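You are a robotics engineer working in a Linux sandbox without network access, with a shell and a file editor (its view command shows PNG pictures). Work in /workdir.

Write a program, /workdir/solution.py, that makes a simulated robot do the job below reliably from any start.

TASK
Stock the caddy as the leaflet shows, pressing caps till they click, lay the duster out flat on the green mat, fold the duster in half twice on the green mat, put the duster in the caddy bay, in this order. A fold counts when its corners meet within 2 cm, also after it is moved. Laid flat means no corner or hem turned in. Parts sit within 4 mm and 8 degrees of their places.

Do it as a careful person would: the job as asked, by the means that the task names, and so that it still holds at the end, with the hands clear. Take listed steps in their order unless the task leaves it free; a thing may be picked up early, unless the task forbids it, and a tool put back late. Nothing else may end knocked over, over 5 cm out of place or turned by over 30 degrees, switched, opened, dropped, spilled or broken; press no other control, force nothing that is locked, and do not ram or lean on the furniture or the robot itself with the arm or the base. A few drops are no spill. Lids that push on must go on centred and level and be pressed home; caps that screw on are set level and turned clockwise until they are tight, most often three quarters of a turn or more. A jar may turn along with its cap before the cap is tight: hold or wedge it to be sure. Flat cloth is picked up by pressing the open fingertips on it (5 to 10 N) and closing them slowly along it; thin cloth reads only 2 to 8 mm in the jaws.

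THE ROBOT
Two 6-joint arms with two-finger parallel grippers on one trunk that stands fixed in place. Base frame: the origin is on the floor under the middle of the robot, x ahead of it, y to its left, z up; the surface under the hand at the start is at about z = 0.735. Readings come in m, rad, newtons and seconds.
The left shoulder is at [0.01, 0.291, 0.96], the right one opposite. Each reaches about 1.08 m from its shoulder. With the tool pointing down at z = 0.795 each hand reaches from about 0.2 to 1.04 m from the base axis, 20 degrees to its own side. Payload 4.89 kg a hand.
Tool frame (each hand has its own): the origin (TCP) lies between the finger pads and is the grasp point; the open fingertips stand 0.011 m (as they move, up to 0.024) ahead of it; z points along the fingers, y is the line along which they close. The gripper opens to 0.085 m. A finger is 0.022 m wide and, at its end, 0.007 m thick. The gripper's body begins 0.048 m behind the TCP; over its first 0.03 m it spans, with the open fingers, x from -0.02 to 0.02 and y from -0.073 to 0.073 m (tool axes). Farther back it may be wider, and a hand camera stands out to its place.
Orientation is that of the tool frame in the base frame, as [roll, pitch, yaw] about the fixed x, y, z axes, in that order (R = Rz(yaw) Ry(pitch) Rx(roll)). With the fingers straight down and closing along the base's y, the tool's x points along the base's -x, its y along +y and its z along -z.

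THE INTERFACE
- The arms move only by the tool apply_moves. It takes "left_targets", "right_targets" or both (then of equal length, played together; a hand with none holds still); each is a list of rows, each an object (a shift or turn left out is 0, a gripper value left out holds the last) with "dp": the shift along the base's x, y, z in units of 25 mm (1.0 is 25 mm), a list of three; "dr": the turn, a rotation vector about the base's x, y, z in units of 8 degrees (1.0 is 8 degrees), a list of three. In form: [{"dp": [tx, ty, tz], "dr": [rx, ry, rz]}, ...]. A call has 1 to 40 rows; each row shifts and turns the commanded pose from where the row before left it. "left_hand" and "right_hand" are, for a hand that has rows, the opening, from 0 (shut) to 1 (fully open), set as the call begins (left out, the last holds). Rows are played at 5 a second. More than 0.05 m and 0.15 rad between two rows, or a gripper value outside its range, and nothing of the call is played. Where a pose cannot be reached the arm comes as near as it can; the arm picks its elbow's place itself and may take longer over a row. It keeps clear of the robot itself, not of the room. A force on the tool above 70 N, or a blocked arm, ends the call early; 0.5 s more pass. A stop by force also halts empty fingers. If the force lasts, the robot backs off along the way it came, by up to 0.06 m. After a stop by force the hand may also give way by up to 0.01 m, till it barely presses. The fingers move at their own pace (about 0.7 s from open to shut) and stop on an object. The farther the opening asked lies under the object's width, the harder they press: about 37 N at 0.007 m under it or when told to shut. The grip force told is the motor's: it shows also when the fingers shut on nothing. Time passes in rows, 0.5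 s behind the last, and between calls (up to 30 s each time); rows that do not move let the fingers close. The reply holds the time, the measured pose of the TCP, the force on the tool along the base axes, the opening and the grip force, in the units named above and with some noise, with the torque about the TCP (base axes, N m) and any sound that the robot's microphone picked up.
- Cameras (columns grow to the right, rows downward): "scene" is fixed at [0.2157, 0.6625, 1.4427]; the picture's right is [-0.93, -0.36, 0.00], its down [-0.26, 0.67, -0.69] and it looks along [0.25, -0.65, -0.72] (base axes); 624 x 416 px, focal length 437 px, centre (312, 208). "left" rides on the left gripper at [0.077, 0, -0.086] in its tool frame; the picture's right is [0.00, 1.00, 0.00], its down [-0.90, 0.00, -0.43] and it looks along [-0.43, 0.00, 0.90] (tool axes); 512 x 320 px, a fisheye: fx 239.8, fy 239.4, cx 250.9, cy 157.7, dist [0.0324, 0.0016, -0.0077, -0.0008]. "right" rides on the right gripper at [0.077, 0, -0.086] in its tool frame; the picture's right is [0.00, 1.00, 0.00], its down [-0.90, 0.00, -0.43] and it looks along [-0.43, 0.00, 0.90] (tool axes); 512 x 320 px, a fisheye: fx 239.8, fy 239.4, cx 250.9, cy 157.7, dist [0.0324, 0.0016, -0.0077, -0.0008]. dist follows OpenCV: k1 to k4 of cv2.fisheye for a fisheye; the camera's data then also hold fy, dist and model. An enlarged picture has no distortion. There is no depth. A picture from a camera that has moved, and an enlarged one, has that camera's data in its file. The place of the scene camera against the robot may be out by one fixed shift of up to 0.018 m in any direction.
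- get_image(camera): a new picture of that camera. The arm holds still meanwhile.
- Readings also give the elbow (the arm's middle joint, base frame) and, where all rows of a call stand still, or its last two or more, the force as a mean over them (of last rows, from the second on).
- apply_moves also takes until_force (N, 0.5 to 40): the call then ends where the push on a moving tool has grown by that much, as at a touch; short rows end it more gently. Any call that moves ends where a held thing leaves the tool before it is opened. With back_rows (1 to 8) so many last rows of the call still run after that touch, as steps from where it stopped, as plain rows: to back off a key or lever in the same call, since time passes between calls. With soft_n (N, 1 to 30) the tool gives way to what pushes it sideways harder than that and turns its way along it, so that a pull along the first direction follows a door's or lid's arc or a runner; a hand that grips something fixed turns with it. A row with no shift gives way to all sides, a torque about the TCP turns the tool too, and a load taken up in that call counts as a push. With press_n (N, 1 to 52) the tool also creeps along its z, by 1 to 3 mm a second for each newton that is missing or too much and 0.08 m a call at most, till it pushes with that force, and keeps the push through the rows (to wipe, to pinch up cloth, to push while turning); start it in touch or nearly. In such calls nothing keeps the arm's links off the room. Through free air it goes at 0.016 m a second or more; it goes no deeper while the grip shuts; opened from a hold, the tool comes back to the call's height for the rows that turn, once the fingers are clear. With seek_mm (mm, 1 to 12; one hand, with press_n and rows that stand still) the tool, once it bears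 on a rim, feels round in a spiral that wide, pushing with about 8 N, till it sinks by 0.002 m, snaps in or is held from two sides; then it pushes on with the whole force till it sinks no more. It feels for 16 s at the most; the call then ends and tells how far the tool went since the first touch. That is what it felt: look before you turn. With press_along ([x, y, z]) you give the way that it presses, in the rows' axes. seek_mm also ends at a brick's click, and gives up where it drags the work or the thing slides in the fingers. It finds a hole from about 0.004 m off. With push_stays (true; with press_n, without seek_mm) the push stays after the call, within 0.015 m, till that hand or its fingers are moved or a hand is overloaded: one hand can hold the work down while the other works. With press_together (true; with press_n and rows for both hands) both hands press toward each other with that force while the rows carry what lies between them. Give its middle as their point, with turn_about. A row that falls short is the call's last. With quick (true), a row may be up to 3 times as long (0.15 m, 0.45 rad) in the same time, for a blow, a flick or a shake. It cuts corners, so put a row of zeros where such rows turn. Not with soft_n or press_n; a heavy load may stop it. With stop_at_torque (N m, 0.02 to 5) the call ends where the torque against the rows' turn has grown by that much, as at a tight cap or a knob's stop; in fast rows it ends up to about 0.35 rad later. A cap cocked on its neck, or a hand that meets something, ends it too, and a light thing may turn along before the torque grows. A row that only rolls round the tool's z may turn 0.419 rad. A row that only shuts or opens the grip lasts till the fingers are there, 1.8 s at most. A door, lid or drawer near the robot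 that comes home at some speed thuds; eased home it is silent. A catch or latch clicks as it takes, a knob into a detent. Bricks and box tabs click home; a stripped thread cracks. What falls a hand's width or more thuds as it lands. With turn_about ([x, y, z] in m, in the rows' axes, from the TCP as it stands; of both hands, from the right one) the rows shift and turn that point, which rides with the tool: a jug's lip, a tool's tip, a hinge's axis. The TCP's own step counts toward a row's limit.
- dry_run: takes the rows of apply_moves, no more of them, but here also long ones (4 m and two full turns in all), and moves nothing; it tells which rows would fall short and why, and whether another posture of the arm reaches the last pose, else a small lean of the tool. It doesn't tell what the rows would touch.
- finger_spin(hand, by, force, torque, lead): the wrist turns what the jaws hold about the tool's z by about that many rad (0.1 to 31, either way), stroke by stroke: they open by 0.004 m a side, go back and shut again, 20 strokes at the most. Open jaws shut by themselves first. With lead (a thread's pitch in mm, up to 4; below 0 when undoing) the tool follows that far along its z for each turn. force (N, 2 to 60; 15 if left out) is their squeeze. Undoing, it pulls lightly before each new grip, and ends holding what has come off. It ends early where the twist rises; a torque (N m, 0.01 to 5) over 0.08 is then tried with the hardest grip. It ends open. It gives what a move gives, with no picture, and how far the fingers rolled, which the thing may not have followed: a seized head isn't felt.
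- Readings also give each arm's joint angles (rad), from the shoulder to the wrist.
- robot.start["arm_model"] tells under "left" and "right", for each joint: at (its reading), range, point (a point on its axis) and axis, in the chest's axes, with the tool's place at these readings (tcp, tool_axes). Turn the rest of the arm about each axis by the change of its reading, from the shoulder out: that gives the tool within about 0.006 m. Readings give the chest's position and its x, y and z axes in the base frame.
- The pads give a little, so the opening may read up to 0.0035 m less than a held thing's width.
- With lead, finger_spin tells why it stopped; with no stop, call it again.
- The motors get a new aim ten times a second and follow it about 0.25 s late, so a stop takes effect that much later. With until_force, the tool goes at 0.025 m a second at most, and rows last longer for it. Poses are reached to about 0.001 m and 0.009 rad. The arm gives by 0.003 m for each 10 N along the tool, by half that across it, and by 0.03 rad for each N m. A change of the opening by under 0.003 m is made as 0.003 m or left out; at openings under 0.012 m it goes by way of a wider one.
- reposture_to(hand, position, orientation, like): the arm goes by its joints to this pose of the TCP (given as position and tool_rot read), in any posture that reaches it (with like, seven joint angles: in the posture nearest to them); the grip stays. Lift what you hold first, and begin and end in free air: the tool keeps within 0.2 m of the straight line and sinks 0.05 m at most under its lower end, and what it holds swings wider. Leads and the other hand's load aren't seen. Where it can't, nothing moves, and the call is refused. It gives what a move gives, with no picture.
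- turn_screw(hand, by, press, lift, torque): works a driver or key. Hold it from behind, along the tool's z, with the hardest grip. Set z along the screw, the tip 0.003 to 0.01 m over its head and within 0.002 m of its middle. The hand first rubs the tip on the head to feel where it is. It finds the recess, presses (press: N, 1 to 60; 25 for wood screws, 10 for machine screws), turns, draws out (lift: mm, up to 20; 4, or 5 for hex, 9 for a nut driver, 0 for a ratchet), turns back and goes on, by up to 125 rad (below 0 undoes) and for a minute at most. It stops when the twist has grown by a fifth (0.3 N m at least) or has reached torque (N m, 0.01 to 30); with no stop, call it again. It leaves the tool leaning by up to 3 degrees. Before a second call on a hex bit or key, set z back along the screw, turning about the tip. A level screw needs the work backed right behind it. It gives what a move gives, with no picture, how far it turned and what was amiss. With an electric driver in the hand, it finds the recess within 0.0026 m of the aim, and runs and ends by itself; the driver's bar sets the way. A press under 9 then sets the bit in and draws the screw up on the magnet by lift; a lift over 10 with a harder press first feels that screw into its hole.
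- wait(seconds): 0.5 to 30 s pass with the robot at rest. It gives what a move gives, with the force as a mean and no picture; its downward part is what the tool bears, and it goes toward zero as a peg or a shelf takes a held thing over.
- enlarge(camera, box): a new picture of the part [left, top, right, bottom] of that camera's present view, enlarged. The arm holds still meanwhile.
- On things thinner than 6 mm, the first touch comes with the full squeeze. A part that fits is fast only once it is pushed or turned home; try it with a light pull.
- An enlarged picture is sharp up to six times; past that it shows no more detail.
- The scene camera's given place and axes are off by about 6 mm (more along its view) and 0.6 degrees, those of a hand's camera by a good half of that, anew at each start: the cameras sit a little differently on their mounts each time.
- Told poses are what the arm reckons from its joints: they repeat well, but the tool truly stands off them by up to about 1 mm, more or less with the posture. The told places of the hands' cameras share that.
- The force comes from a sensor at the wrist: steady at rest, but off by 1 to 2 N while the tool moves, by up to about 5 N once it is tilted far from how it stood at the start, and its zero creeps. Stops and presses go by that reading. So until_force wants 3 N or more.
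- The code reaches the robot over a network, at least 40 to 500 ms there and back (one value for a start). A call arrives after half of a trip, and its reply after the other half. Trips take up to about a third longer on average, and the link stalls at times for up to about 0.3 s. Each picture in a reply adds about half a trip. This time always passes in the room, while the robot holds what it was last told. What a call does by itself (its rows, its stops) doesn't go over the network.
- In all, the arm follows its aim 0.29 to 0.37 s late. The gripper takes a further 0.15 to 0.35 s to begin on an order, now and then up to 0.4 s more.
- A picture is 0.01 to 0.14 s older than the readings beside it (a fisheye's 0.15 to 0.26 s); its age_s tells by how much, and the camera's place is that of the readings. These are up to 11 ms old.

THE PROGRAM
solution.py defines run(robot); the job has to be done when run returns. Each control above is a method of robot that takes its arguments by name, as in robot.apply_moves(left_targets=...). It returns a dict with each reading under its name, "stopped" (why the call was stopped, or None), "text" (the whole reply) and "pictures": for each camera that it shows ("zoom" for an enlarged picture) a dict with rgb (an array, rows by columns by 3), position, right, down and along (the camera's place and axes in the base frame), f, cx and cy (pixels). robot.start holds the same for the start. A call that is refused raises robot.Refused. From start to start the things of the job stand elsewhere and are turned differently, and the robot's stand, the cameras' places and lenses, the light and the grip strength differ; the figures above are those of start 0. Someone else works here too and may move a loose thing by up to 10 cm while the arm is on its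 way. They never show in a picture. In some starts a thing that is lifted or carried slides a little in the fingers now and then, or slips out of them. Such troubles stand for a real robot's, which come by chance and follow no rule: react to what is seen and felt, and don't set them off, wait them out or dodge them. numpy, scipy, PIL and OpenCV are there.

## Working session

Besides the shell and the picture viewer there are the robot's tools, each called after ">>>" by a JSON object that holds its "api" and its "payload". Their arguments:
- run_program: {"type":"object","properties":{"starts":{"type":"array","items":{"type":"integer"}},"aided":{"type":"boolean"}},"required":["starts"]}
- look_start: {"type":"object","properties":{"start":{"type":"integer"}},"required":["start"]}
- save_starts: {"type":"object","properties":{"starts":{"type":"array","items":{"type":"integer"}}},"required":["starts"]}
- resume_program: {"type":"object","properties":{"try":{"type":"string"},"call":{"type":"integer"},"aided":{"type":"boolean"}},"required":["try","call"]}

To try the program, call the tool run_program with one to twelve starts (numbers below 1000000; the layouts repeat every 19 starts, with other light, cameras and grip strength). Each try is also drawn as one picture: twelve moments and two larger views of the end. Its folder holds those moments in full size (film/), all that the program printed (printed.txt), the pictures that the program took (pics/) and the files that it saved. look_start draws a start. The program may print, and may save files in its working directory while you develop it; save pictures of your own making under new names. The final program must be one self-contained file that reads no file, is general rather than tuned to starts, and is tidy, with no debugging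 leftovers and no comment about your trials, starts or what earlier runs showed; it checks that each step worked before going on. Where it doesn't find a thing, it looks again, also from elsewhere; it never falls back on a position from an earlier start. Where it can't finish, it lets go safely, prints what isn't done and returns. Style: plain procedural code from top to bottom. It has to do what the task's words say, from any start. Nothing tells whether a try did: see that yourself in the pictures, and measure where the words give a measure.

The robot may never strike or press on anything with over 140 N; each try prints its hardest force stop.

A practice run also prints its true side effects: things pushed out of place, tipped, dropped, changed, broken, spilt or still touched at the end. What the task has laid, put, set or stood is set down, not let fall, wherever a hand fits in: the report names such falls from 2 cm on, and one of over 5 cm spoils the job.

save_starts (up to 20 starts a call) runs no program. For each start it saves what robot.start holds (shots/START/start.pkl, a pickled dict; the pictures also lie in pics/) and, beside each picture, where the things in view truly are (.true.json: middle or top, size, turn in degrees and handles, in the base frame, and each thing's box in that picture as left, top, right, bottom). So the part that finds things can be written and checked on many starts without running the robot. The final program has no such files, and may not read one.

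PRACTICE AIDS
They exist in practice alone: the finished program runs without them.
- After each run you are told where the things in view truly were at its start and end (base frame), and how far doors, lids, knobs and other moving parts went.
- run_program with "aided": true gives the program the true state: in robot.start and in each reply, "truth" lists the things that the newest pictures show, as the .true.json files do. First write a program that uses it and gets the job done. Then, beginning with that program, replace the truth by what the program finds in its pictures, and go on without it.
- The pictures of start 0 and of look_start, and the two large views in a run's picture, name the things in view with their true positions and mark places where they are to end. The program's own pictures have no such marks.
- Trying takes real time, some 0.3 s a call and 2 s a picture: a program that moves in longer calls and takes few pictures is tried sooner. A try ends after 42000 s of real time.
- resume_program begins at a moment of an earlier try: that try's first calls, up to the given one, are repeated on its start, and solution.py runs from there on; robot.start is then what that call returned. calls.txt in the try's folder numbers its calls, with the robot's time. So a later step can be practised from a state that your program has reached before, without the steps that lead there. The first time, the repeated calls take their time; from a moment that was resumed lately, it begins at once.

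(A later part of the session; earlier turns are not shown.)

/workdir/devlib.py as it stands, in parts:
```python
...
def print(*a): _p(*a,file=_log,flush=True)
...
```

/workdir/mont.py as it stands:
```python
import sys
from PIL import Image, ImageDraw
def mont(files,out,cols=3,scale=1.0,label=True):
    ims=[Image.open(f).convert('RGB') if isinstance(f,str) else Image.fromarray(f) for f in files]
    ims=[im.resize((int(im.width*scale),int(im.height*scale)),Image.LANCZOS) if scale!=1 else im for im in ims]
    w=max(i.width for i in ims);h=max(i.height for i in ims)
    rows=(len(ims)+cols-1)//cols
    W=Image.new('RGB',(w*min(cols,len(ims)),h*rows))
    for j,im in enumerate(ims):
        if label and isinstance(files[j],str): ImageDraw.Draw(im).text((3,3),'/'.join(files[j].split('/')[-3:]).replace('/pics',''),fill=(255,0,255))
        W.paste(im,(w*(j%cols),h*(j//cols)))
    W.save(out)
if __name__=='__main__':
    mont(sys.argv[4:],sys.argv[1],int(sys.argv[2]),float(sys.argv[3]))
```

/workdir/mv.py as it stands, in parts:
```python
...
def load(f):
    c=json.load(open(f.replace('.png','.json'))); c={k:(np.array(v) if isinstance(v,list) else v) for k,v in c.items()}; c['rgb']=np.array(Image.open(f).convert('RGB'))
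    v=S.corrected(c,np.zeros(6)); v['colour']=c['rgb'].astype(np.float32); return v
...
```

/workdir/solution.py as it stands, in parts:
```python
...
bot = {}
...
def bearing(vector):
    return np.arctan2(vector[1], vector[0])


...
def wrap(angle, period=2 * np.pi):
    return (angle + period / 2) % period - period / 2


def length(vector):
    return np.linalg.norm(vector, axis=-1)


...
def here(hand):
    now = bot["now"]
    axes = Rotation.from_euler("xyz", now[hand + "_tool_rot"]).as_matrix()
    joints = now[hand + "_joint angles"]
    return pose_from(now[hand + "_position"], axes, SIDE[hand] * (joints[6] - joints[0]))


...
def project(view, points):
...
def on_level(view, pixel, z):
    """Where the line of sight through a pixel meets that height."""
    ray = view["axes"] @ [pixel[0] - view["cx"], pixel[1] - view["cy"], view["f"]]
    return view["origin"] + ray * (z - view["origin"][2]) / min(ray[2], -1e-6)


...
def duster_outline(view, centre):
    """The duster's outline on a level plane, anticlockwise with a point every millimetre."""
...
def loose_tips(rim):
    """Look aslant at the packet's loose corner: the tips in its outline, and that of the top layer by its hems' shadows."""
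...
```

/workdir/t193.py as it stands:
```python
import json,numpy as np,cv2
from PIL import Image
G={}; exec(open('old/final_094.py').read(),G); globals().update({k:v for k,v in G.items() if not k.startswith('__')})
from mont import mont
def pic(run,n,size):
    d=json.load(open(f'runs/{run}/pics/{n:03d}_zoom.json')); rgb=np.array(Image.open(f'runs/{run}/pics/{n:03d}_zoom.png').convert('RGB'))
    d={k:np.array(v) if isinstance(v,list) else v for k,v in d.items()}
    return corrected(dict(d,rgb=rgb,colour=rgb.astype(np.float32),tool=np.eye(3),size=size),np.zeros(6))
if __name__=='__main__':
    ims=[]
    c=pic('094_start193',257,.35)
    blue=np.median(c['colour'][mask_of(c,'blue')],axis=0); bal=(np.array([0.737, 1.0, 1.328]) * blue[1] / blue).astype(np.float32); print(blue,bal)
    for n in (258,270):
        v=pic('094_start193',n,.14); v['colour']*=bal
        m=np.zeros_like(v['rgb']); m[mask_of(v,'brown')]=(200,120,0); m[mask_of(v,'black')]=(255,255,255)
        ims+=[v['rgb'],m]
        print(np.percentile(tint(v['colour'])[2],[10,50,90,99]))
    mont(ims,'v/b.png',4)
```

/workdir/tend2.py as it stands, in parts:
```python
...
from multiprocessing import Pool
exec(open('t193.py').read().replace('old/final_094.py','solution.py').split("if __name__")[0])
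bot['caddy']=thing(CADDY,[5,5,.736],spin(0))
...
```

```bash
cd /workdir; cat src/p3_cloth.py
```

```text
# ---------------------------------------------------------------- seeing the mat and the duster

CLOTH = 0.296
MAT_TOP = 0.737
SCOOP_LEAN = 0.7


def mat_point(along, across, z=MAT_TOP):
    return at_height(bot["mat"]["centre"], z) + spin(bot["mat"]["yaw"]) @ [along, across, 0.0]


def locate_mat():
    for x, y in ((0.55, 0.22), (0.50, 0.05), (0.60, 0.40), (0.40, 0.22)):
        spot = np.array([x, y, MAT_TOP])
        for _ in range(2):
            colour, places = plan_view(look_from("left", spot, 0.55, field=1.15), spot, 0.36, MAT_TOP, 0.002)
            green = largest(ndimage.binary_opening(paint(colour, "mat"), iterations=3))
            log_picture("mat", colour * (1 - 0.5 * green[..., None]))
            if green.sum() < 5000:
                break
            centre, sides, angle = cv2.minAreaRect((places[green][:, :2] * 1000).astype(np.float32))
            spot = at_height(np.array(centre) / 1000, MAT_TOP)
            log("mat", spot.round(3), np.round(sides), round(angle, 1))
            if 385 < min(sides) and 408 < max(sides) < 440:
                handy = np.clip([0.52, 0.15, MAT_TOP], spot - [0.03, 0.018, 0.0], spot + [0.025, 0.0, 0.0])
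                bot["mat"] = {"middle": spot, "centre": handy, "yaw": wrap(np.radians(angle), np.pi / 2)}
                return
    raise RuntimeError("the green mat is not to be seen")


def duster_outline(view, centre):
    """The duster's outline on a level plane, anticlockwise with a point every millimetre."""
    colour, places = plan_view(view, centre, 0.30, centre[2] + 0.002)
    mask = ndimage.binary_fill_holes(largest(ndimage.binary_opening(paint(colour, "yellow"), iterations=2)))
    log_picture("plan", colour)
    if mask.sum() < 4000:
        return None
    cells = max(cv2.findContours(mask.astype(np.uint8), cv2.RETR_EXTERNAL, cv2.CHAIN_APPROX_NONE)[0], key=len)[:, 0]
    rim = ndimage.gaussian_filter1d(places[cells[:, 1], cells[:, 0], :2], 1.2, axis=0, mode="wrap")
    if area(rim) < 0:
        rim = rim[::-1]
    rim = np.vstack([rim, rim[:1]])
    run = np.concatenate([[0.0], np.cumsum(length(np.diff(rim, axis=0)))])
    marks = np.arange(0.0, run[-1], 0.001)
    return np.stack([np.interp(marks, run, rim[:, 0]), np.interp(marks, run, rim[:, 1])], -1)


def view_duster(spot, distance):
    """Look down on the duster, first at that spot and then all over the table; returns its outline."""
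    for lookout in [spot, *(mat_point(along, across) for across in (-0.33, 0.0, -0.6, 0.3) for along in (0.18, -0.12))]:
        for _ in range(3):
            hand = "left" if lookout[1] > mat_point(0.0, -0.2)[1] else "right"
            park(OTHER[hand])
            if gap(hand) < OPEN - 0.005:
                set_jaws({hand: OPEN})
            rim = duster_outline(look_from(hand, lookout, distance, field=0.95), lookout)
            log_truth("view", None)
            if rim is None:
                break
            middle = (rim.min(0) + rim.max(0)) / 2
            if np.abs(rim - lookout[:2]).max() < 0.38 * distance or length(middle - lookout[:2]) < 0.02:
                return rim
            lookout = at_height(middle, spot[2])
    raise RuntimeError("the duster is not to be found")


def cross(a, b):
    return a[..., 0] * b[..., 1] - a[..., 1] * b[..., 0]


def area(rim):
    return cross(rim, np.roll(rim, -1, axis=0)).sum() / 2


def rim_at(rim, mark):
    return rim[mark % len(rim)]


def stretch_of(rim, first, last):
    return rim_at(rim, np.arange(first, first + (last - first) % len(rim) + 1))


def depth_in(rim, points):
    return np.array([cv2.pointPolygonTest(rim.astype(np.float32), point.tolist(), True) for point in points])


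def tip_at(rim, mark):
    """A tip of the outline: its point, its two arms, the angle between them and the way that halves it."""
    back, ahead = (unit(rim_at(rim, mark + 42 * sense) - rim_at(rim, mark + 6 * sense)) for sense in (-1, 1))
    angle = (bearing(back) - bearing(ahead)) % (2 * np.pi)
    return {"mark": mark, "point": rim[mark], "back": back, "ahead": ahead, "angle": angle,
            "inward": heading(bearing(ahead) + angle / 2)[:2]}


def tips_of(rim, arm=28):
    before, after = unit(rim - np.roll(rim, arm, axis=0)), unit(np.roll(rim, -arm, axis=0) - rim)
    turn = np.arctan2(cross(before, after), (before * after).sum(-1))
    marks = np.flatnonzero((turn > 0.7) & (turn == ndimage.maximum_filter1d(turn, 2 * arm, mode="wrap")))
    return [tip_at(rim, mark) for mark in marks]


def likely_edges(rim, width):
    """Pairs of tips that may be the two ends of one hem, the likeliest first.

    Unless the duster lies mostly open, they have to be sure ones, or near ones with cloth of that width behind them."""
    found, share = [], area(rim) / CLOTH ** 2
    tips = [tip for tip in tips_of(rim) if clear_of_caddy(tip["point"])]
    for first in tips:
        for last in tips:
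            span, along = length(last["point"] - first["point"]), unit(last["point"] - first["point"])
            skews = np.arccos(np.clip([first["ahead"] @ along, -last["back"] @ along], -1, 1))
            oddness = np.abs(np.array([first["angle"], last["angle"]]) - np.pi / 2)
            if 0.17 < span < 0.32 and ((skews < 0.6) & (oddness < 0.35)).any() and skews.max() < 0.9:
                flaw = skews.sum() + oddness.sum() + 15 * abs(span - CLOTH) + along @ [0.1, 0.4]
                behind = first["point"] + np.outer([span - width, span + width], along / 2) + 0.15 * along[::-1] * [-1, 1]
                backed = share > 0.42 and span > 0.21 and along[1] < 0 and depth_in(rim, behind).min() > 0
                if flaw < 0.75 or share > 0.62 or backed:
                    found.append((flaw, first, last))
    log("edges", [(round(float(flaw), 2), a["point"].round(2).tolist(), b["point"].round(2).tolist()) for flaw, a, b in found])
    return [(first, last) for _, first, last in sorted(found, key=lambda entry: entry[0])]


def four_corners(rim):
    """The marks of the outline's points nearest the corners of the rectangle round it, anticlockwise."""
    box = cv2.boxPoints(cv2.minAreaRect((rim * 1000).astype(np.float32))) / 1000.0
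    if area(box) < 0:
        box = box[::-1]
    outward = unit(unit(box - np.roll(box, 1, axis=0)) + unit(box - np.roll(box, -1, axis=0)))
    return np.argmax(rim @ outward.T, axis=0)


def frame_of(rim):
    """Where the lines of the outline's four sides meet, anticlockwise."""
    marks = four_corners(rim)
    sides = [stretch_of(rim, a, b) for a, b in zip(marks, np.roll(marks, -1))]
    starts, ends = (np.array([side[k * len(side) // 6:(k + 2) * len(side) // 6 + 1].mean(0) for side in sides]) for k in (1, 3))
    ways, last_ways = unit(ends - starts), np.roll(unit(ends - starts), 1, axis=0)
    return starts + ways * (cross(np.roll(starts, 1, axis=0) - starts, last_ways) / (cross(ways, last_ways) + 1e-9))[:, None]


def midline(rim, way):
    """Of the two lines that halve the duster, the one nearer that way: its start, its end and its direction."""
    frame = frame_of(rim)
    halves = np.array([at_height(point, MAT_TOP) for point in (frame + np.roll(frame, 1, axis=0)) / 2])
    ways = unit(halves - np.roll(halves, 2, axis=0))
    k = np.argmax(ways @ way)
    return halves[k - 2], halves[k], ways[k]


def folded(rim, folds, hidden=(0.0, 0.0)):
    """But for a spot that a hand hides, is this the duster with so many folds, flush and with nothing turned in?"""
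    frame = frame_of(rim)
    sides = np.sort(length(frame - np.roll(frame, 1, axis=0)))
    surplus = sides - CLOTH * np.repeat([0.5 if folds > 0 else 1.0, 0.5 if folds > 1 else 1.0], 2)
    lacks = length(rim[:, None] - frame[length(frame - hidden) > 0.06]).min(0)
    inside = depth_in(frame, rim[length(rim - hidden) > 0.06])
    log("folded?", folds, "share", round(area(rim) / CLOTH ** 2, 2), *(((surplus * 1000).round(), (lacks * 1000).round(), round(inside.min() * 1000), round(inside.max() * 1000)) if abs(surplus).max() < 0.05 else ()))
    return (-0.016 - 0.003 * folds < surplus.min() and surplus.max() < 0.016 and abs(inside).max() < 0.012
            and lacks.max() < (0.014 if folds else 0.0085))


def on_mat(rim):
    return (np.abs((rim - bot["mat"]["middle"][:2]) @ spin(bot["mat"]["yaw"])[:2, :2]) < [0.212, 0.202]).all()


def on_caddy(points):
    """Level points in the caddy's own axes."""
    return (points[..., :2] - bot["caddy"]["place"][:2]) @ bot["caddy"]["axes"][:2, :2]


def clear_of_caddy(spot):
    """Is there room for a pinch at the spot, off the bay's walls and away from the parts?"""
    own = on_caddy(spot)
    return abs(np.abs(own).max() - 0.099) > 0.045 and length(SOCKETS[:, :2] - own).min() > 0.125


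# ---------------------------------------------------------------- pinching and laying

def holds_cloth(hand):
    return 0.0006 < gap(hand) < 0.02


def holds_fold(hand):
    return 0.00175 < gap(hand) < 0.02


def way_down(goals):
    """Stops that lead from above to these poses; None if they are out of reach or leave no room between the arms."""
    closer = {hand: raised(shifted(goal, [0.0, -0.008 * SIDE[hand], 0.0]), 0.758 - 0.01 * SIDE[hand])
              for hand, goal in goals.items()}
    stops = within_reach({hand: raised(goal, 0.90) for hand, goal in goals.items()}, goals, closer, level_pads=True)
    return stops and stops[:2]


def pinch(goals, opening=0.04):
    """Press the open fingertips on the cloth at these poses, close them along it by steps, and shut them clear of the table."""
    hands = sorted(goals, reverse=True)
    stops = way_down(goals)
    if not stops:
        return False
    move(*stops, jaws={h: opening for h in hands})
    for hand in hands:
        feel({hand: raised(here(hand), 0.752)}, 3)
    stay(hands, 2, press_n=5)
    for width in np.linspace(opening, 0.01, 5)[1:]:
        stay(hands, 1, {h: width for h in hands}, press_n=5)
    move({h: shifted(here(h), 0.004 * UP) for h in hands})
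    set_jaws({h: 0.0 for h in hands})
    log("pinched", hands, [gap(h) for h in hands], [float(round(here(h)[2], 4)) for h in hands])
    return all(map(holds_fold, hands))


def let_go(*hands):
    """Open those of the hands that are down at the cloth and draw them off it, back along the fingers and then up."""
    hands = [hand for hand in hands if here(hand)[2] < 0.85 or holds_cloth(hand)]
    if hands:
        set_jaws({hand: max(0.016, 3.5 * gap(hand)) for hand in hands})
        away = {hand: shifted(here(hand), [*(-0.055 * here(hand)[4:]), 0.015]) for hand in hands}
        play(route([away, {hand: shifted(away[hand], 0.04 * UP) for hand in hands}], step=0.012))
        play(route([{hand: risen(hand, 0.90) for hand in hands}], step=0.025), {hand: 0.06 for hand in hands})


def set_down():
    """Lower the duster onto the mat if a hand still holds it up, and let go."""
    high = [hand for hand in SIDE if holds_cloth(hand) and fingertips(here(hand))[2] > MAT_TOP + 0.04]
    if len(high) == 1 and not holds_cloth(OTHER[high[0]]):
        park(OTHER[high[0]])
    if high:
        middle = np.mean([fingertips(here(hand)) for hand in high], axis=0)
        goals = (middle + 0.04 * UP, mat_point(-0.08, 0.0, min(middle[2] + 0.04, MAT_TOP + 0.25)),
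                 mat_point(0.07, 0.0, MAT_TOP + 0.03))
        carry(*({hand: shifted(here(hand), goal - middle) for hand in high} for goal in goals), step=0.02)
    let_go(*SIDE)


def grip_across(spot, way, liked, z=0.772):
    """The pose for a pinch at the spot, with the fingers closing along that way and a yaw near the liked one."""
    return pose(at_height(spot, z), liked + wrap(bearing(way) + np.pi / 2 - liked, np.pi))


def stretch():
    """Draw the hands apart until the cloth between them is just taut; returns the span between the fingertips."""
    left, right = here("left"), here("right")
    way = unit(left[:3] - right[:3])
    feel({"left": shifted(left, way * (0.45 - length(left[:3] - right[:3])))}, 4)
    span = length(fingertips(here("left")) - fingertips(here("right"))) - 0.006
    log("span", round(span, 3), force("left"), force("right"), gap("left"), gap("right"))
    return span


def pair_poses(along, height, span, yaws, tip=0.42):
    """Both hands side by side over the mat, leaning in toward each other and, by tip, back."""
    return {hand: on_tips(mat_point(along, side * span / 2, MAT_TOP + height), yaws[hand],
                          spin(bot["mat"]["yaw"]) @ [-tip, -side * 0.42, 0.0]) for hand, side in SIDE.items()}


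def carry(*stops, **pace):
    """Move what the hands hold through the goals; False if they are out of reach or it slips."""
    stops = within_reach(*stops)
    return bool(stops) and move(*stops, **pace)


def lay_out(hanging, lying):
    """Both hands hold the duster: lift it, pull it taut and draw it out over the mat from near to far, with those yaws."""
    apart = length(fingertips(here("left")) - fingertips(here("right")))
    if not carry({h: shifted(here(h), 0.05 * UP) for h in SIDE}, pair_poses(-0.10, 0.33, apart - 0.01, hanging, 0.2),
                 step=0.03, ease=0.5):
        return False
    span = stretch()
    log_truth("stretched", "left")
    return (holds_cloth("left") and holds_cloth("right") and carry(pair_poses(-0.22, 0.30, span, hanging), step=0.025, ease=1.0)
            and not stay(list(SIDE), 3)
            and carry(pair_poses(-0.12, 0.225, span, hanging), pair_poses(0.075, 0.045, span, lying),
                      pair_poses(0.125, 0.016, span, lying), step=0.02))


def trail_way(hand):
    return heading(bot["mat"]["yaw"] - 1.21 * SIDE[hand])


def handy_yaw(hand, yaw):
    """The yaw, kept to those at which the hand works freely over the mat."""
    middle = easy_yaw(hand, bot["mat"]["centre"]) - 0.3 * SIDE[hand]
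    return np.clip(yaw, middle - 1.0, middle + 1.0)


def trail_out(hand, *course):
    """Hang the duster over the mat and lower it, so that its lowest tip trails; each stop is a run, a height and a lean."""
    park(OTHER[hand])
    start, way = here(hand), trail_way(hand)
    yaw = handy_yaw(hand, start[3])
    for back in (-0.07,) if hand == "left" else (0.0, 0.05, 0.10):
        top, *lower = (on_tips(mat_point(0.0, 0.0, MAT_TOP + height) + max(run - back, -0.28) * way, yaw, lean * way)
                       for run, height, lean in course)
        lifted = pose(at_height(0.7 * start + 0.3 * top, top[2] + 0.06), yaw, 0.5, bearing(top[:3] - shoulder(hand)))
        stops = within_reach(*({hand: where} for where in (raised(start, max(start[2], 0.89)), lifted, top, *lower)))
        if stops:
            return move(*stops[:3], step=0.035, ease=0.8) and not stay([hand], 3) and move(*stops[3:], step=0.02)
    return False


def view_held(holder):
    """The outline of the duster as the free hand sees it, and how far it trails from the holder."""
    spot = mat_point(0.0, 0.03 * SIDE[holder])
    set_jaws({OTHER[holder]: OPEN})
    rim = duster_outline(look_from(OTHER[holder], spot, 0.47, 0.9 * SIDE[holder], 0.38, field=1.0), spot)
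    log_truth("held", None)
    if rim is None:
        return None, 0.0
    return rim, ((rim - fingertips(here(holder))[:2]) @ trail_way(holder)[:2]).max()


def trail(holder):
    """Trail the duster from high up, and from lower if it proves to hang short; returns its outline, or None."""
    for course, least in ((((0.12, 0.385, 0.7), (-0.15, 0.255, 0.5), (-0.24, 0.17, 0.4)), 0.17),
                          (((0.12, 0.29, 0.6), (-0.16, 0.14, 0.5), (-0.25, 0.04, 0.5)), 0.0)):
        if not trail_out(holder, *course):
            break
        rim, run = view_held(holder)
        log("trails", holder, round(run, 3))
        if run > least:
            return rim
    return None


def take_tip(hand, rim, way, margins, thickest=0.02):
    """Pinch the duster as far out that way as a margin inside its outline allows; if that fails, try the next margin."""
    grid = np.stack(np.meshgrid(*(np.arange(low, high, 0.005) for low, high in zip(rim.min(0), rim.max(0)))), -1).reshape(-1, 2)
    grid = grid[(length(grid - fingertips(here(OTHER[hand]))[:2]) > 0.13) & (length(grid - shoulder(hand)[:2]) < 0.92)]
    depths = depth_in(rim[::3], grid)
    spots = [max(filter(clear_of_caddy, grid[depths > margin]), key=lambda spot: spot @ way[:2], default=None)
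             for margin in margins]
    spots = [spot for spot in spots if spot is not None]
    for k, spot in enumerate(spots):
        out = spot - grid[(depths > 0) & (length(grid - spot) < 0.08)].mean(0) + 0.003 * way[:2]
        grip = grip_across(spot, heading(bearing(out) + k * np.pi / 2), easy_yaw(hand, spot) - 0.4 * SIDE[hand], 0.80)
        log("take", hand, k, spot.round(3))
        if pinch({hand: grip}, 0.046) and (gap(hand) < thickest or k == len(spots) - 1):
            return True
        let_go(hand)
    return False


def open_up(rim, tries):
    """Open the duster hand over hand: the newest grip stays, the other hand takes the tip that trails, and both lay it out."""
    holder = "right" if length(rim - shoulder("right")[:2]).min() < 0.86 else "left"
    park(OTHER[holder])
    if not take_tip(holder, rim, heading(1.2 + 2.4 * tries), (0.026, 0.036, 0.018)):
        return
    laid = False
    for _ in range(6):
        free = OTHER[holder]
        rim = view_held(holder)[0] if laid else trail(holder)
        log("HELD", holder, laid, rim is not None and round(area(rim) / CLOTH ** 2, 2))
        if rim is None or laid and likely_edges(rim, 0.12):
            return
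        if not (take_tip(free, rim, heading(bot["mat"]["yaw"] + 2.95 * SIDE[free]), (0.022, 0.04, 0.058), 0.0032) if laid
                else take_tip(free, rim, trail_way(holder), (0.021, 0.032, 0.014))):
            return
        turn = wrap(bot["mat"]["yaw"] + np.pi / 2 - bearing(here("left") - here("right")))
        yaws = {hand: handy_yaw(hand, here(hand)[3] + turn * (hand == free)) for hand in SIDE}
        laid = lay_out(yaws, yaws)
        holding = [hand for hand in (free, holder) if holds_cloth(hand)]
        if len(holding) != 1 and not (laid and holding):
            return
        holder = holding[0]
        let_go(OTHER[holder])


def lay_by_edge(first, last):
    """Pinch the duster at both ends of a hem and lay it out; False if the hands can't get at them."""
    along = unit(last["point"] - first["point"])
    turns_over = along @ heading(1.4)[:2] < 0
    tips = dict(zip(SIDE, (first, last) if turns_over else (last, first)))
    facing = bearing(tips["left"]["point"] - tips["right"]["point"]) - np.pi / 2
    turn = wrap(bot["mat"]["yaw"] - facing)
    twists = (np.pi / 4, np.pi / 2) if turns_over else (-np.pi / 4, 0.0)
    grips = {hand: wrist_spared(hand, grip_across(tip["point"] + 0.02 * tip["inward"], tip["inward"],
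                                                  facing - SIDE[hand] * (np.pi / 2 + twists[0])),
                                turn + SIDE[hand] * max(twists, key=abs)) for hand, tip in tips.items()}
    if length(grips["left"][:2] - grips["right"][:2]) < 0.17 or not way_down(grips):
        return False
    log("edge lay", "flip" if turns_over else "same", [round(grips[h][3], 1) for h in SIDE])
    pinch(grips, 0.046)
    for hand in SIDE:
        if not holds_fold(hand):
            let_go(hand)
            pinch({hand: shifted(grips[hand], at_height(0.009 * tips[hand]["inward"], 0.0))}, 0.046)
    if all(map(holds_fold, SIDE)):
        lay_out(*({hand: here(hand)[3] + turn + SIDE[hand] * twist for hand in SIDE} for twist in twists))
    return True


def touch_down(grips, opening):
    """Set the fingertips on the cloth; False if a place is out of reach."""
    stops = within_reach({hand: raised(grip, 0.88) for hand, grip in grips.items()}, grips, level_pads=True)
    if stops:
        move(*stops, jaws={hand: opening for hand in grips})
        for hand in sorted(grips, reverse=True):
            feel({hand: raised(here(hand), 0.752)}, 3)
    return bool(stops)


def lift_off(*hands):
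    move({hand: raised(here(hand), 0.79) for hand in hands}, step=0.008)
    move({hand: raised(here(hand), 0.88) for hand in hands})


def draw_out(hand, tip, out, lack):
    """One fingertip pins the cloth while the other, pressing on the corner's tip, opens and draws it out."""
    if touch_down({hand: grip_across(tip - 0.028 * out, out, -SIDE[hand] * 0.6, 0.785)}, 0.036):
        stay([hand], 2, press_n=5)
        start = here(hand)
        for run in np.linspace(0.0, 1.2 * lack + 0.002, 2 + int(lack / 0.006))[1:]:
            play({hand: [raised(shifted(start, run / 2 * out), here(hand)[2])]}, {hand: 0.036 + run}, press_n=5)
        lift_off(hand)


def wipe_out(hand, tip, out, lack):
    """Stroke a corner that lies turned in outward with a pad just clear of the flat cloth, and press it down bit by bit."""
    behind = max(0.027, lack + 0.006)
    if touch_down({hand: grip_across(tip - (behind - 0.03) * out, out, -SIDE[hand] * 0.6, 0.785)}, 0.06):
        low = shifted(here(hand), 0.0065 * UP)
        for run in np.arange(0.0055, max(0.006, lack - 0.002), 0.007):
            play(route([{hand: raised(here(hand), low[2])}, {hand: shifted(low, (behind + run) * out)}], step=0.008))
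            feel({hand: raised(here(hand), 0.75)}, 3)
            stay([hand], 1, press_n=5)
            log_truth("pressed", hand)
        lift_off(hand)


def iron(rim):
    """Press on both ends of each diagonal in turn and draw them apart, which takes the curl and the waves out of the corners."""
    tips = np.array([at_height(rim[mark], MAT_TOP) for mark in four_corners(rim)])
    for ends in (tips[::2], tips[1::2]):
        ends = dict(zip(SIDE, ends[np.argsort(-ends[:, 1])]))
        way = unit(ends["left"] - ends["right"])
        grips = {hand: grip_across(ends[hand] - 0.03 * side * way, way, -side * 0.6, 0.785) for hand, side in SIDE.items()}
        if touch_down(grips, 0.036):
            stay(list(SIDE), 1, press_n=4)
            play(route([{hand: shifted(here(hand), 0.008 * side * way) for hand, side in SIDE.items()}], step=0.003), press_n=4)
            lift_off(*SIDE)


def smooth_corners(rim):
    """Where the duster lies square but for its corners, smooth those; False if it doesn't, or if that has stopped helping."""
    frame = frame_of(rim)
    outs = unit(frame - frame.mean(0))
    lacks = (frame * outs).sum(1) - (rim @ outs.T).max(0)
    if np.abs(length(frame - np.roll(frame, 1, axis=0)) - CLOTH).max() > 0.016 or lacks.max() > 0.05:
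        return False
    if not in_a_row("smoothed"):
        bot["strokes"] = []
    jobs = []
    for out, lack in zip(outs[lacks > 0.0055], lacks[lacks > 0.0055]):
        front = rim[rim @ out > (rim @ out).max() - 0.004]
        blunt = lack > 0.023 or np.ptp(cross(out, front)) > 0.025
        vain = [stroke for stroke, way, before in bot["strokes"] if way @ out > 0.7 and lack > before - 0.002]
        strokes = [stroke for stroke in ((wipe_out, draw_out) if blunt else (draw_out, wipe_out)) if stroke not in vain]
        if strokes and (strokes[0] is draw_out or lack > 0.0075):
            jobs.append((strokes[0], out, lack, front.mean(0) + 0.0017 * out))
        elif lack > 0.0085:
            return False
    for stroke, out, lack, tip in sorted(jobs, key=lambda job: (job[0] is wipe_out, job[1][1])):
        hand = "left" if out[1] > 0 else "right"
        log("corner", hand, round(lack, 3), stroke.__name__[:4])
        park(OTHER[hand])
        bot["strokes"].append((stroke, out, lack))
        stroke(hand, at_height(tip, MAT_TOP), at_height(out, 0.0), lack)
        if stroke is wipe_out:
            break
    return bool(jobs)


def in_a_row(name):
    """How many of the latest steps with the duster went by that name."""
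    return next((k for k, past in enumerate(reversed(bot["lays"])) if past != name), len(bot["lays"]))


def spread(rim):
    """Take one step toward a duster that lies flat, the finest that its state allows; returns that step's name."""
    share = area(rim) / CLOTH ** 2
    if share > 0.85 and on_mat(rim) and smooth_corners(rim):
        return "smoothed"
    if (share > 0.8 or in_a_row("laid") < 3) and any(lay_by_edge(*edge) for edge in likely_edges(rim, 0.05)):
        return "laid"
    open_up(rim, in_a_row("opened"))
    return "opened"
```

```bash
cd /workdir; cat > seq.py <<'E'
# seq.py RUN [from] [to]: montage of the high views of a final-build run
import sys,glob,json,numpy as np,cv2
from PIL import Image
from mont import mont
run=sys.argv[1]; lo=int(sys.argv[2]) if len(sys.argv)>2 else 0; hi=int(sys.argv[3]) if len(sys.argv)>3 else 99999
ims=[]
for n in sorted(int(f.split('/')[-1].split('_')[0]) for f in glob.glob(f'runs/{run}/pics/*_zoom.png')):
    d=json.load(open(f'runs/{run}/pics/{n:03d}_zoom.json'))
    if lo<=n<=hi:
        im=cv2.resize(np.rot90(np.array(Image.open(f'runs/{run}/pics/{n:03d}_zoom.png').convert('RGB')),2),(170,170),interpolation=cv2.INTER_AREA)
        cv2.putText(im,str(n),(2,12),0,0.42,(255,0,255),1); ims.append(im)
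print(len(ims)); mont(ims[:96],'v/b.png',12)
E
python3 seq.py 095_start209 480
```

```text
88
```

View /workdir/v/b.png

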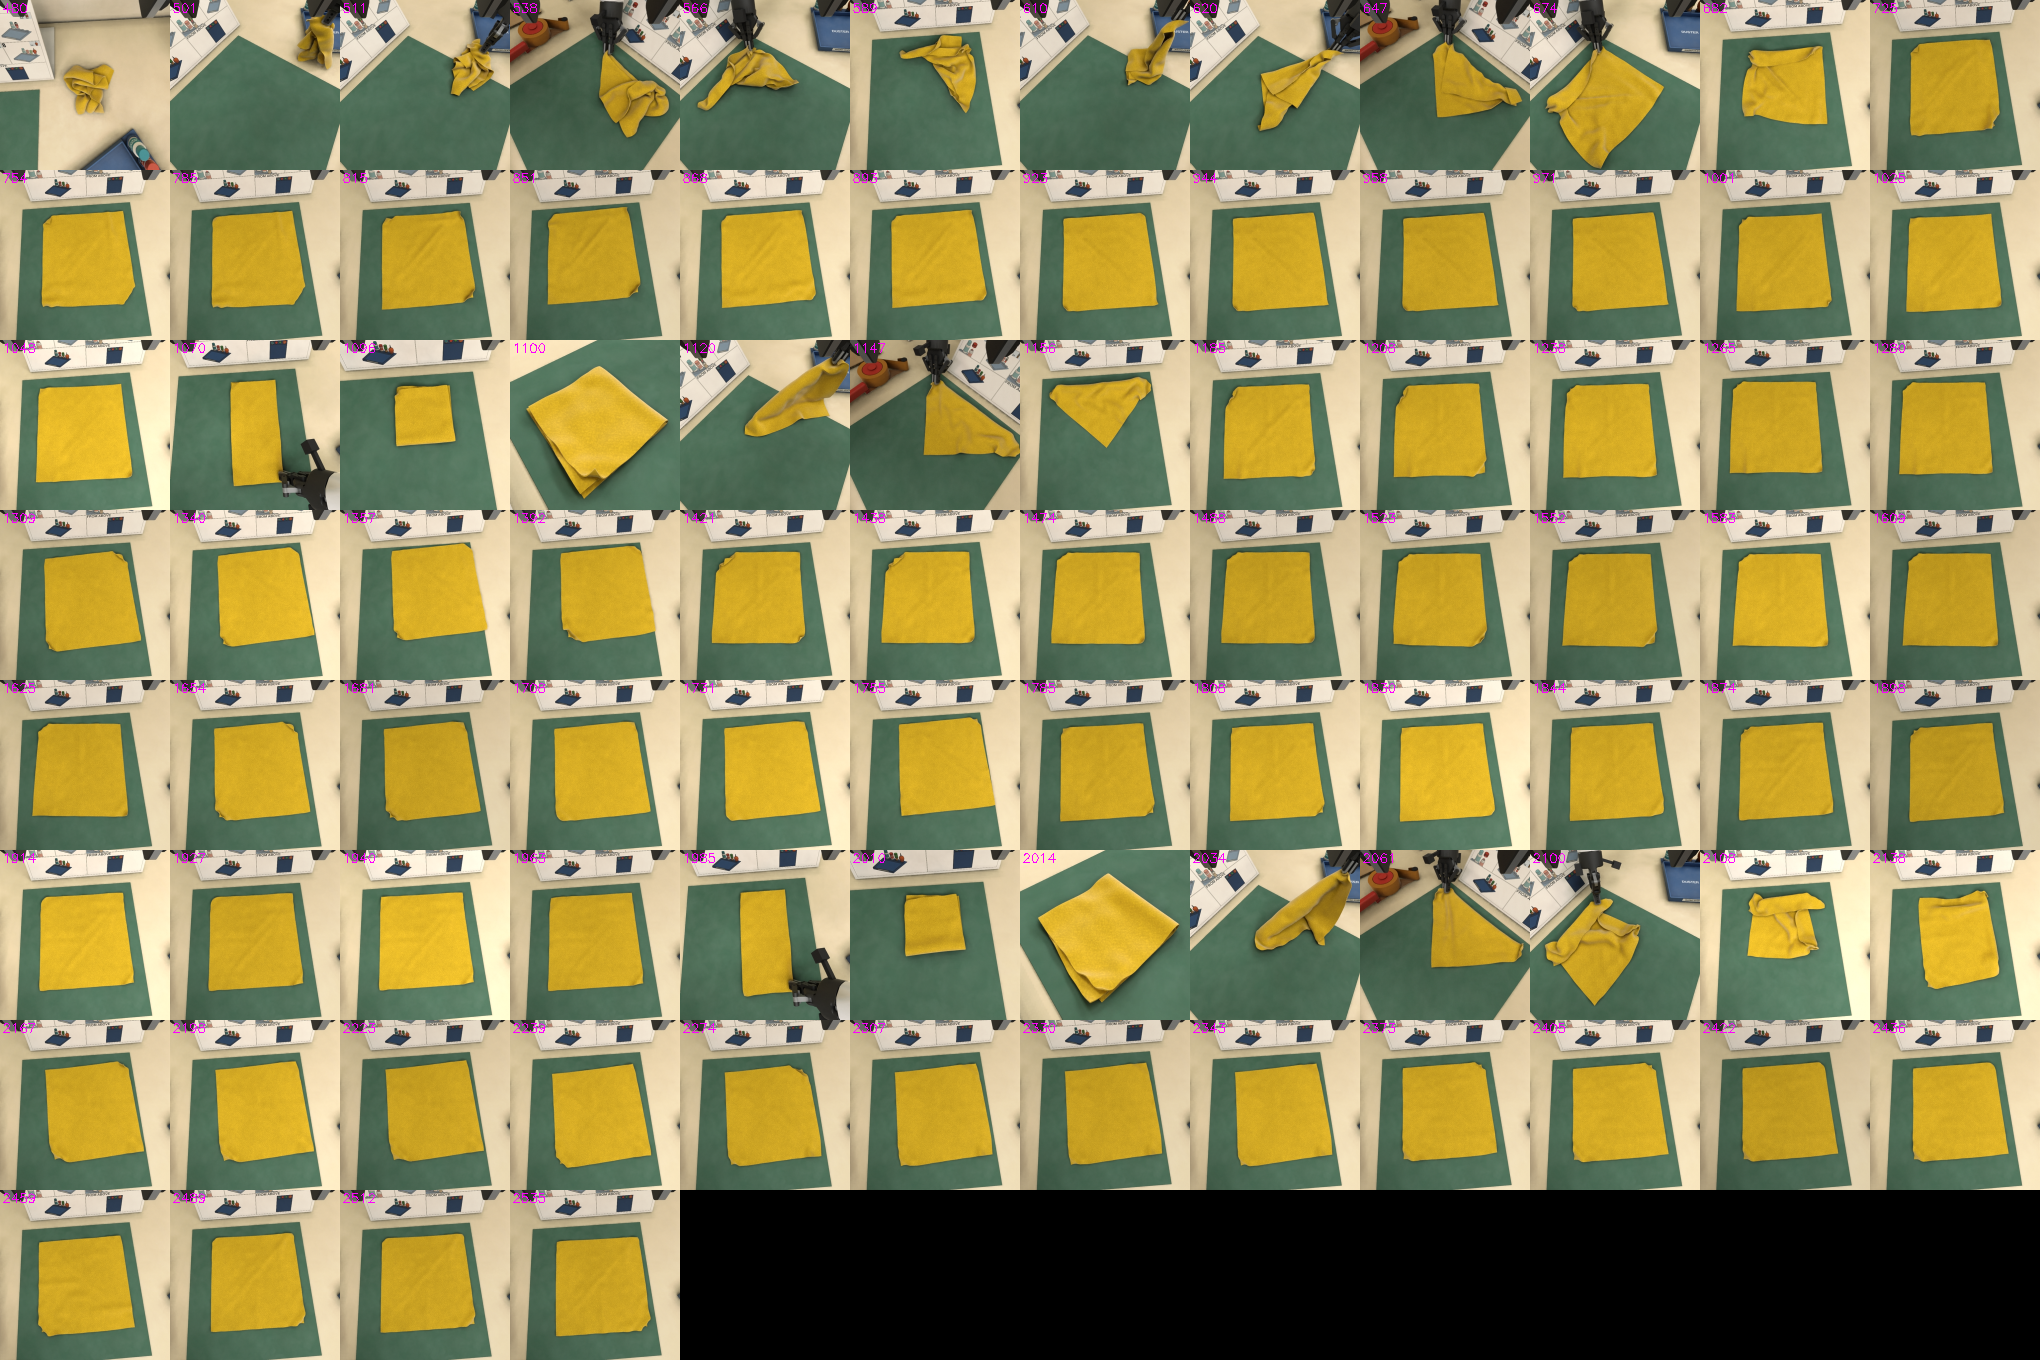

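```bash
cd /workdir; sed -i 's/(170,170)/(140,140)/; s/ims\[:96\],.v\/b.png.,12/ims[:98],"v\/b.png",14/' seq.py; python3 seq.py 095_start212 470; cp v/b.png v/a.png
cat > pk.py <<'E'
import glob,sys
exec(open('t193.py').read().replace('old/final_094.py','solution.py').split("if __name__")[0])
ims=[]
for d in sorted(glob.glob('runs/09[45]_*')):
    run=d[5:]; ns=sorted(int(f.split('/')[-1].split('_')[0]) for f in glob.glob(d+'/pics/*_zoom.png'))
    for a,n in zip(ns,ns[1:]):
        j=json.load(open(f'{d}/pics/{n:03d}_zoom.json'))
        if n>400 and abs(wrap(bearing(np.array(j['along']))+2.2))<0.3 and 0.99<j['position'][2]<1.04 and 600<j['f']<720:
            top=pic(run,a,.4); v=pic(run,n,.23); c=on_level(top,(256,256),0.745); rim=duster_outline(top,c)
            if rim is None: continue
            bot['mat']=dict(yaw=0.); G.update(park=lambda *a:0,look_from=lambda *a,**k:v)
            try: t=loose_tips(rim)
            except Exception as e: continue
            s=length(t[:,None]-t).max()*1000; u=project(v,t); im=np.pad(v['rgb'],((99,99),(99,99),(0,0))); x,y=(u.mean(0)+99).astype(int)
            im=cv2.resize(im[y-60:y+80,x-70:x+70],(200,200)); cv2.putText(im,f'{run[-3:]} {n} {s:.1f}',(2,14),0,0.5,(255,0,255),2); ims.append(im)
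mont(ims,'v/b.png',10)
E
python3 pk.py
```

```text
90
```

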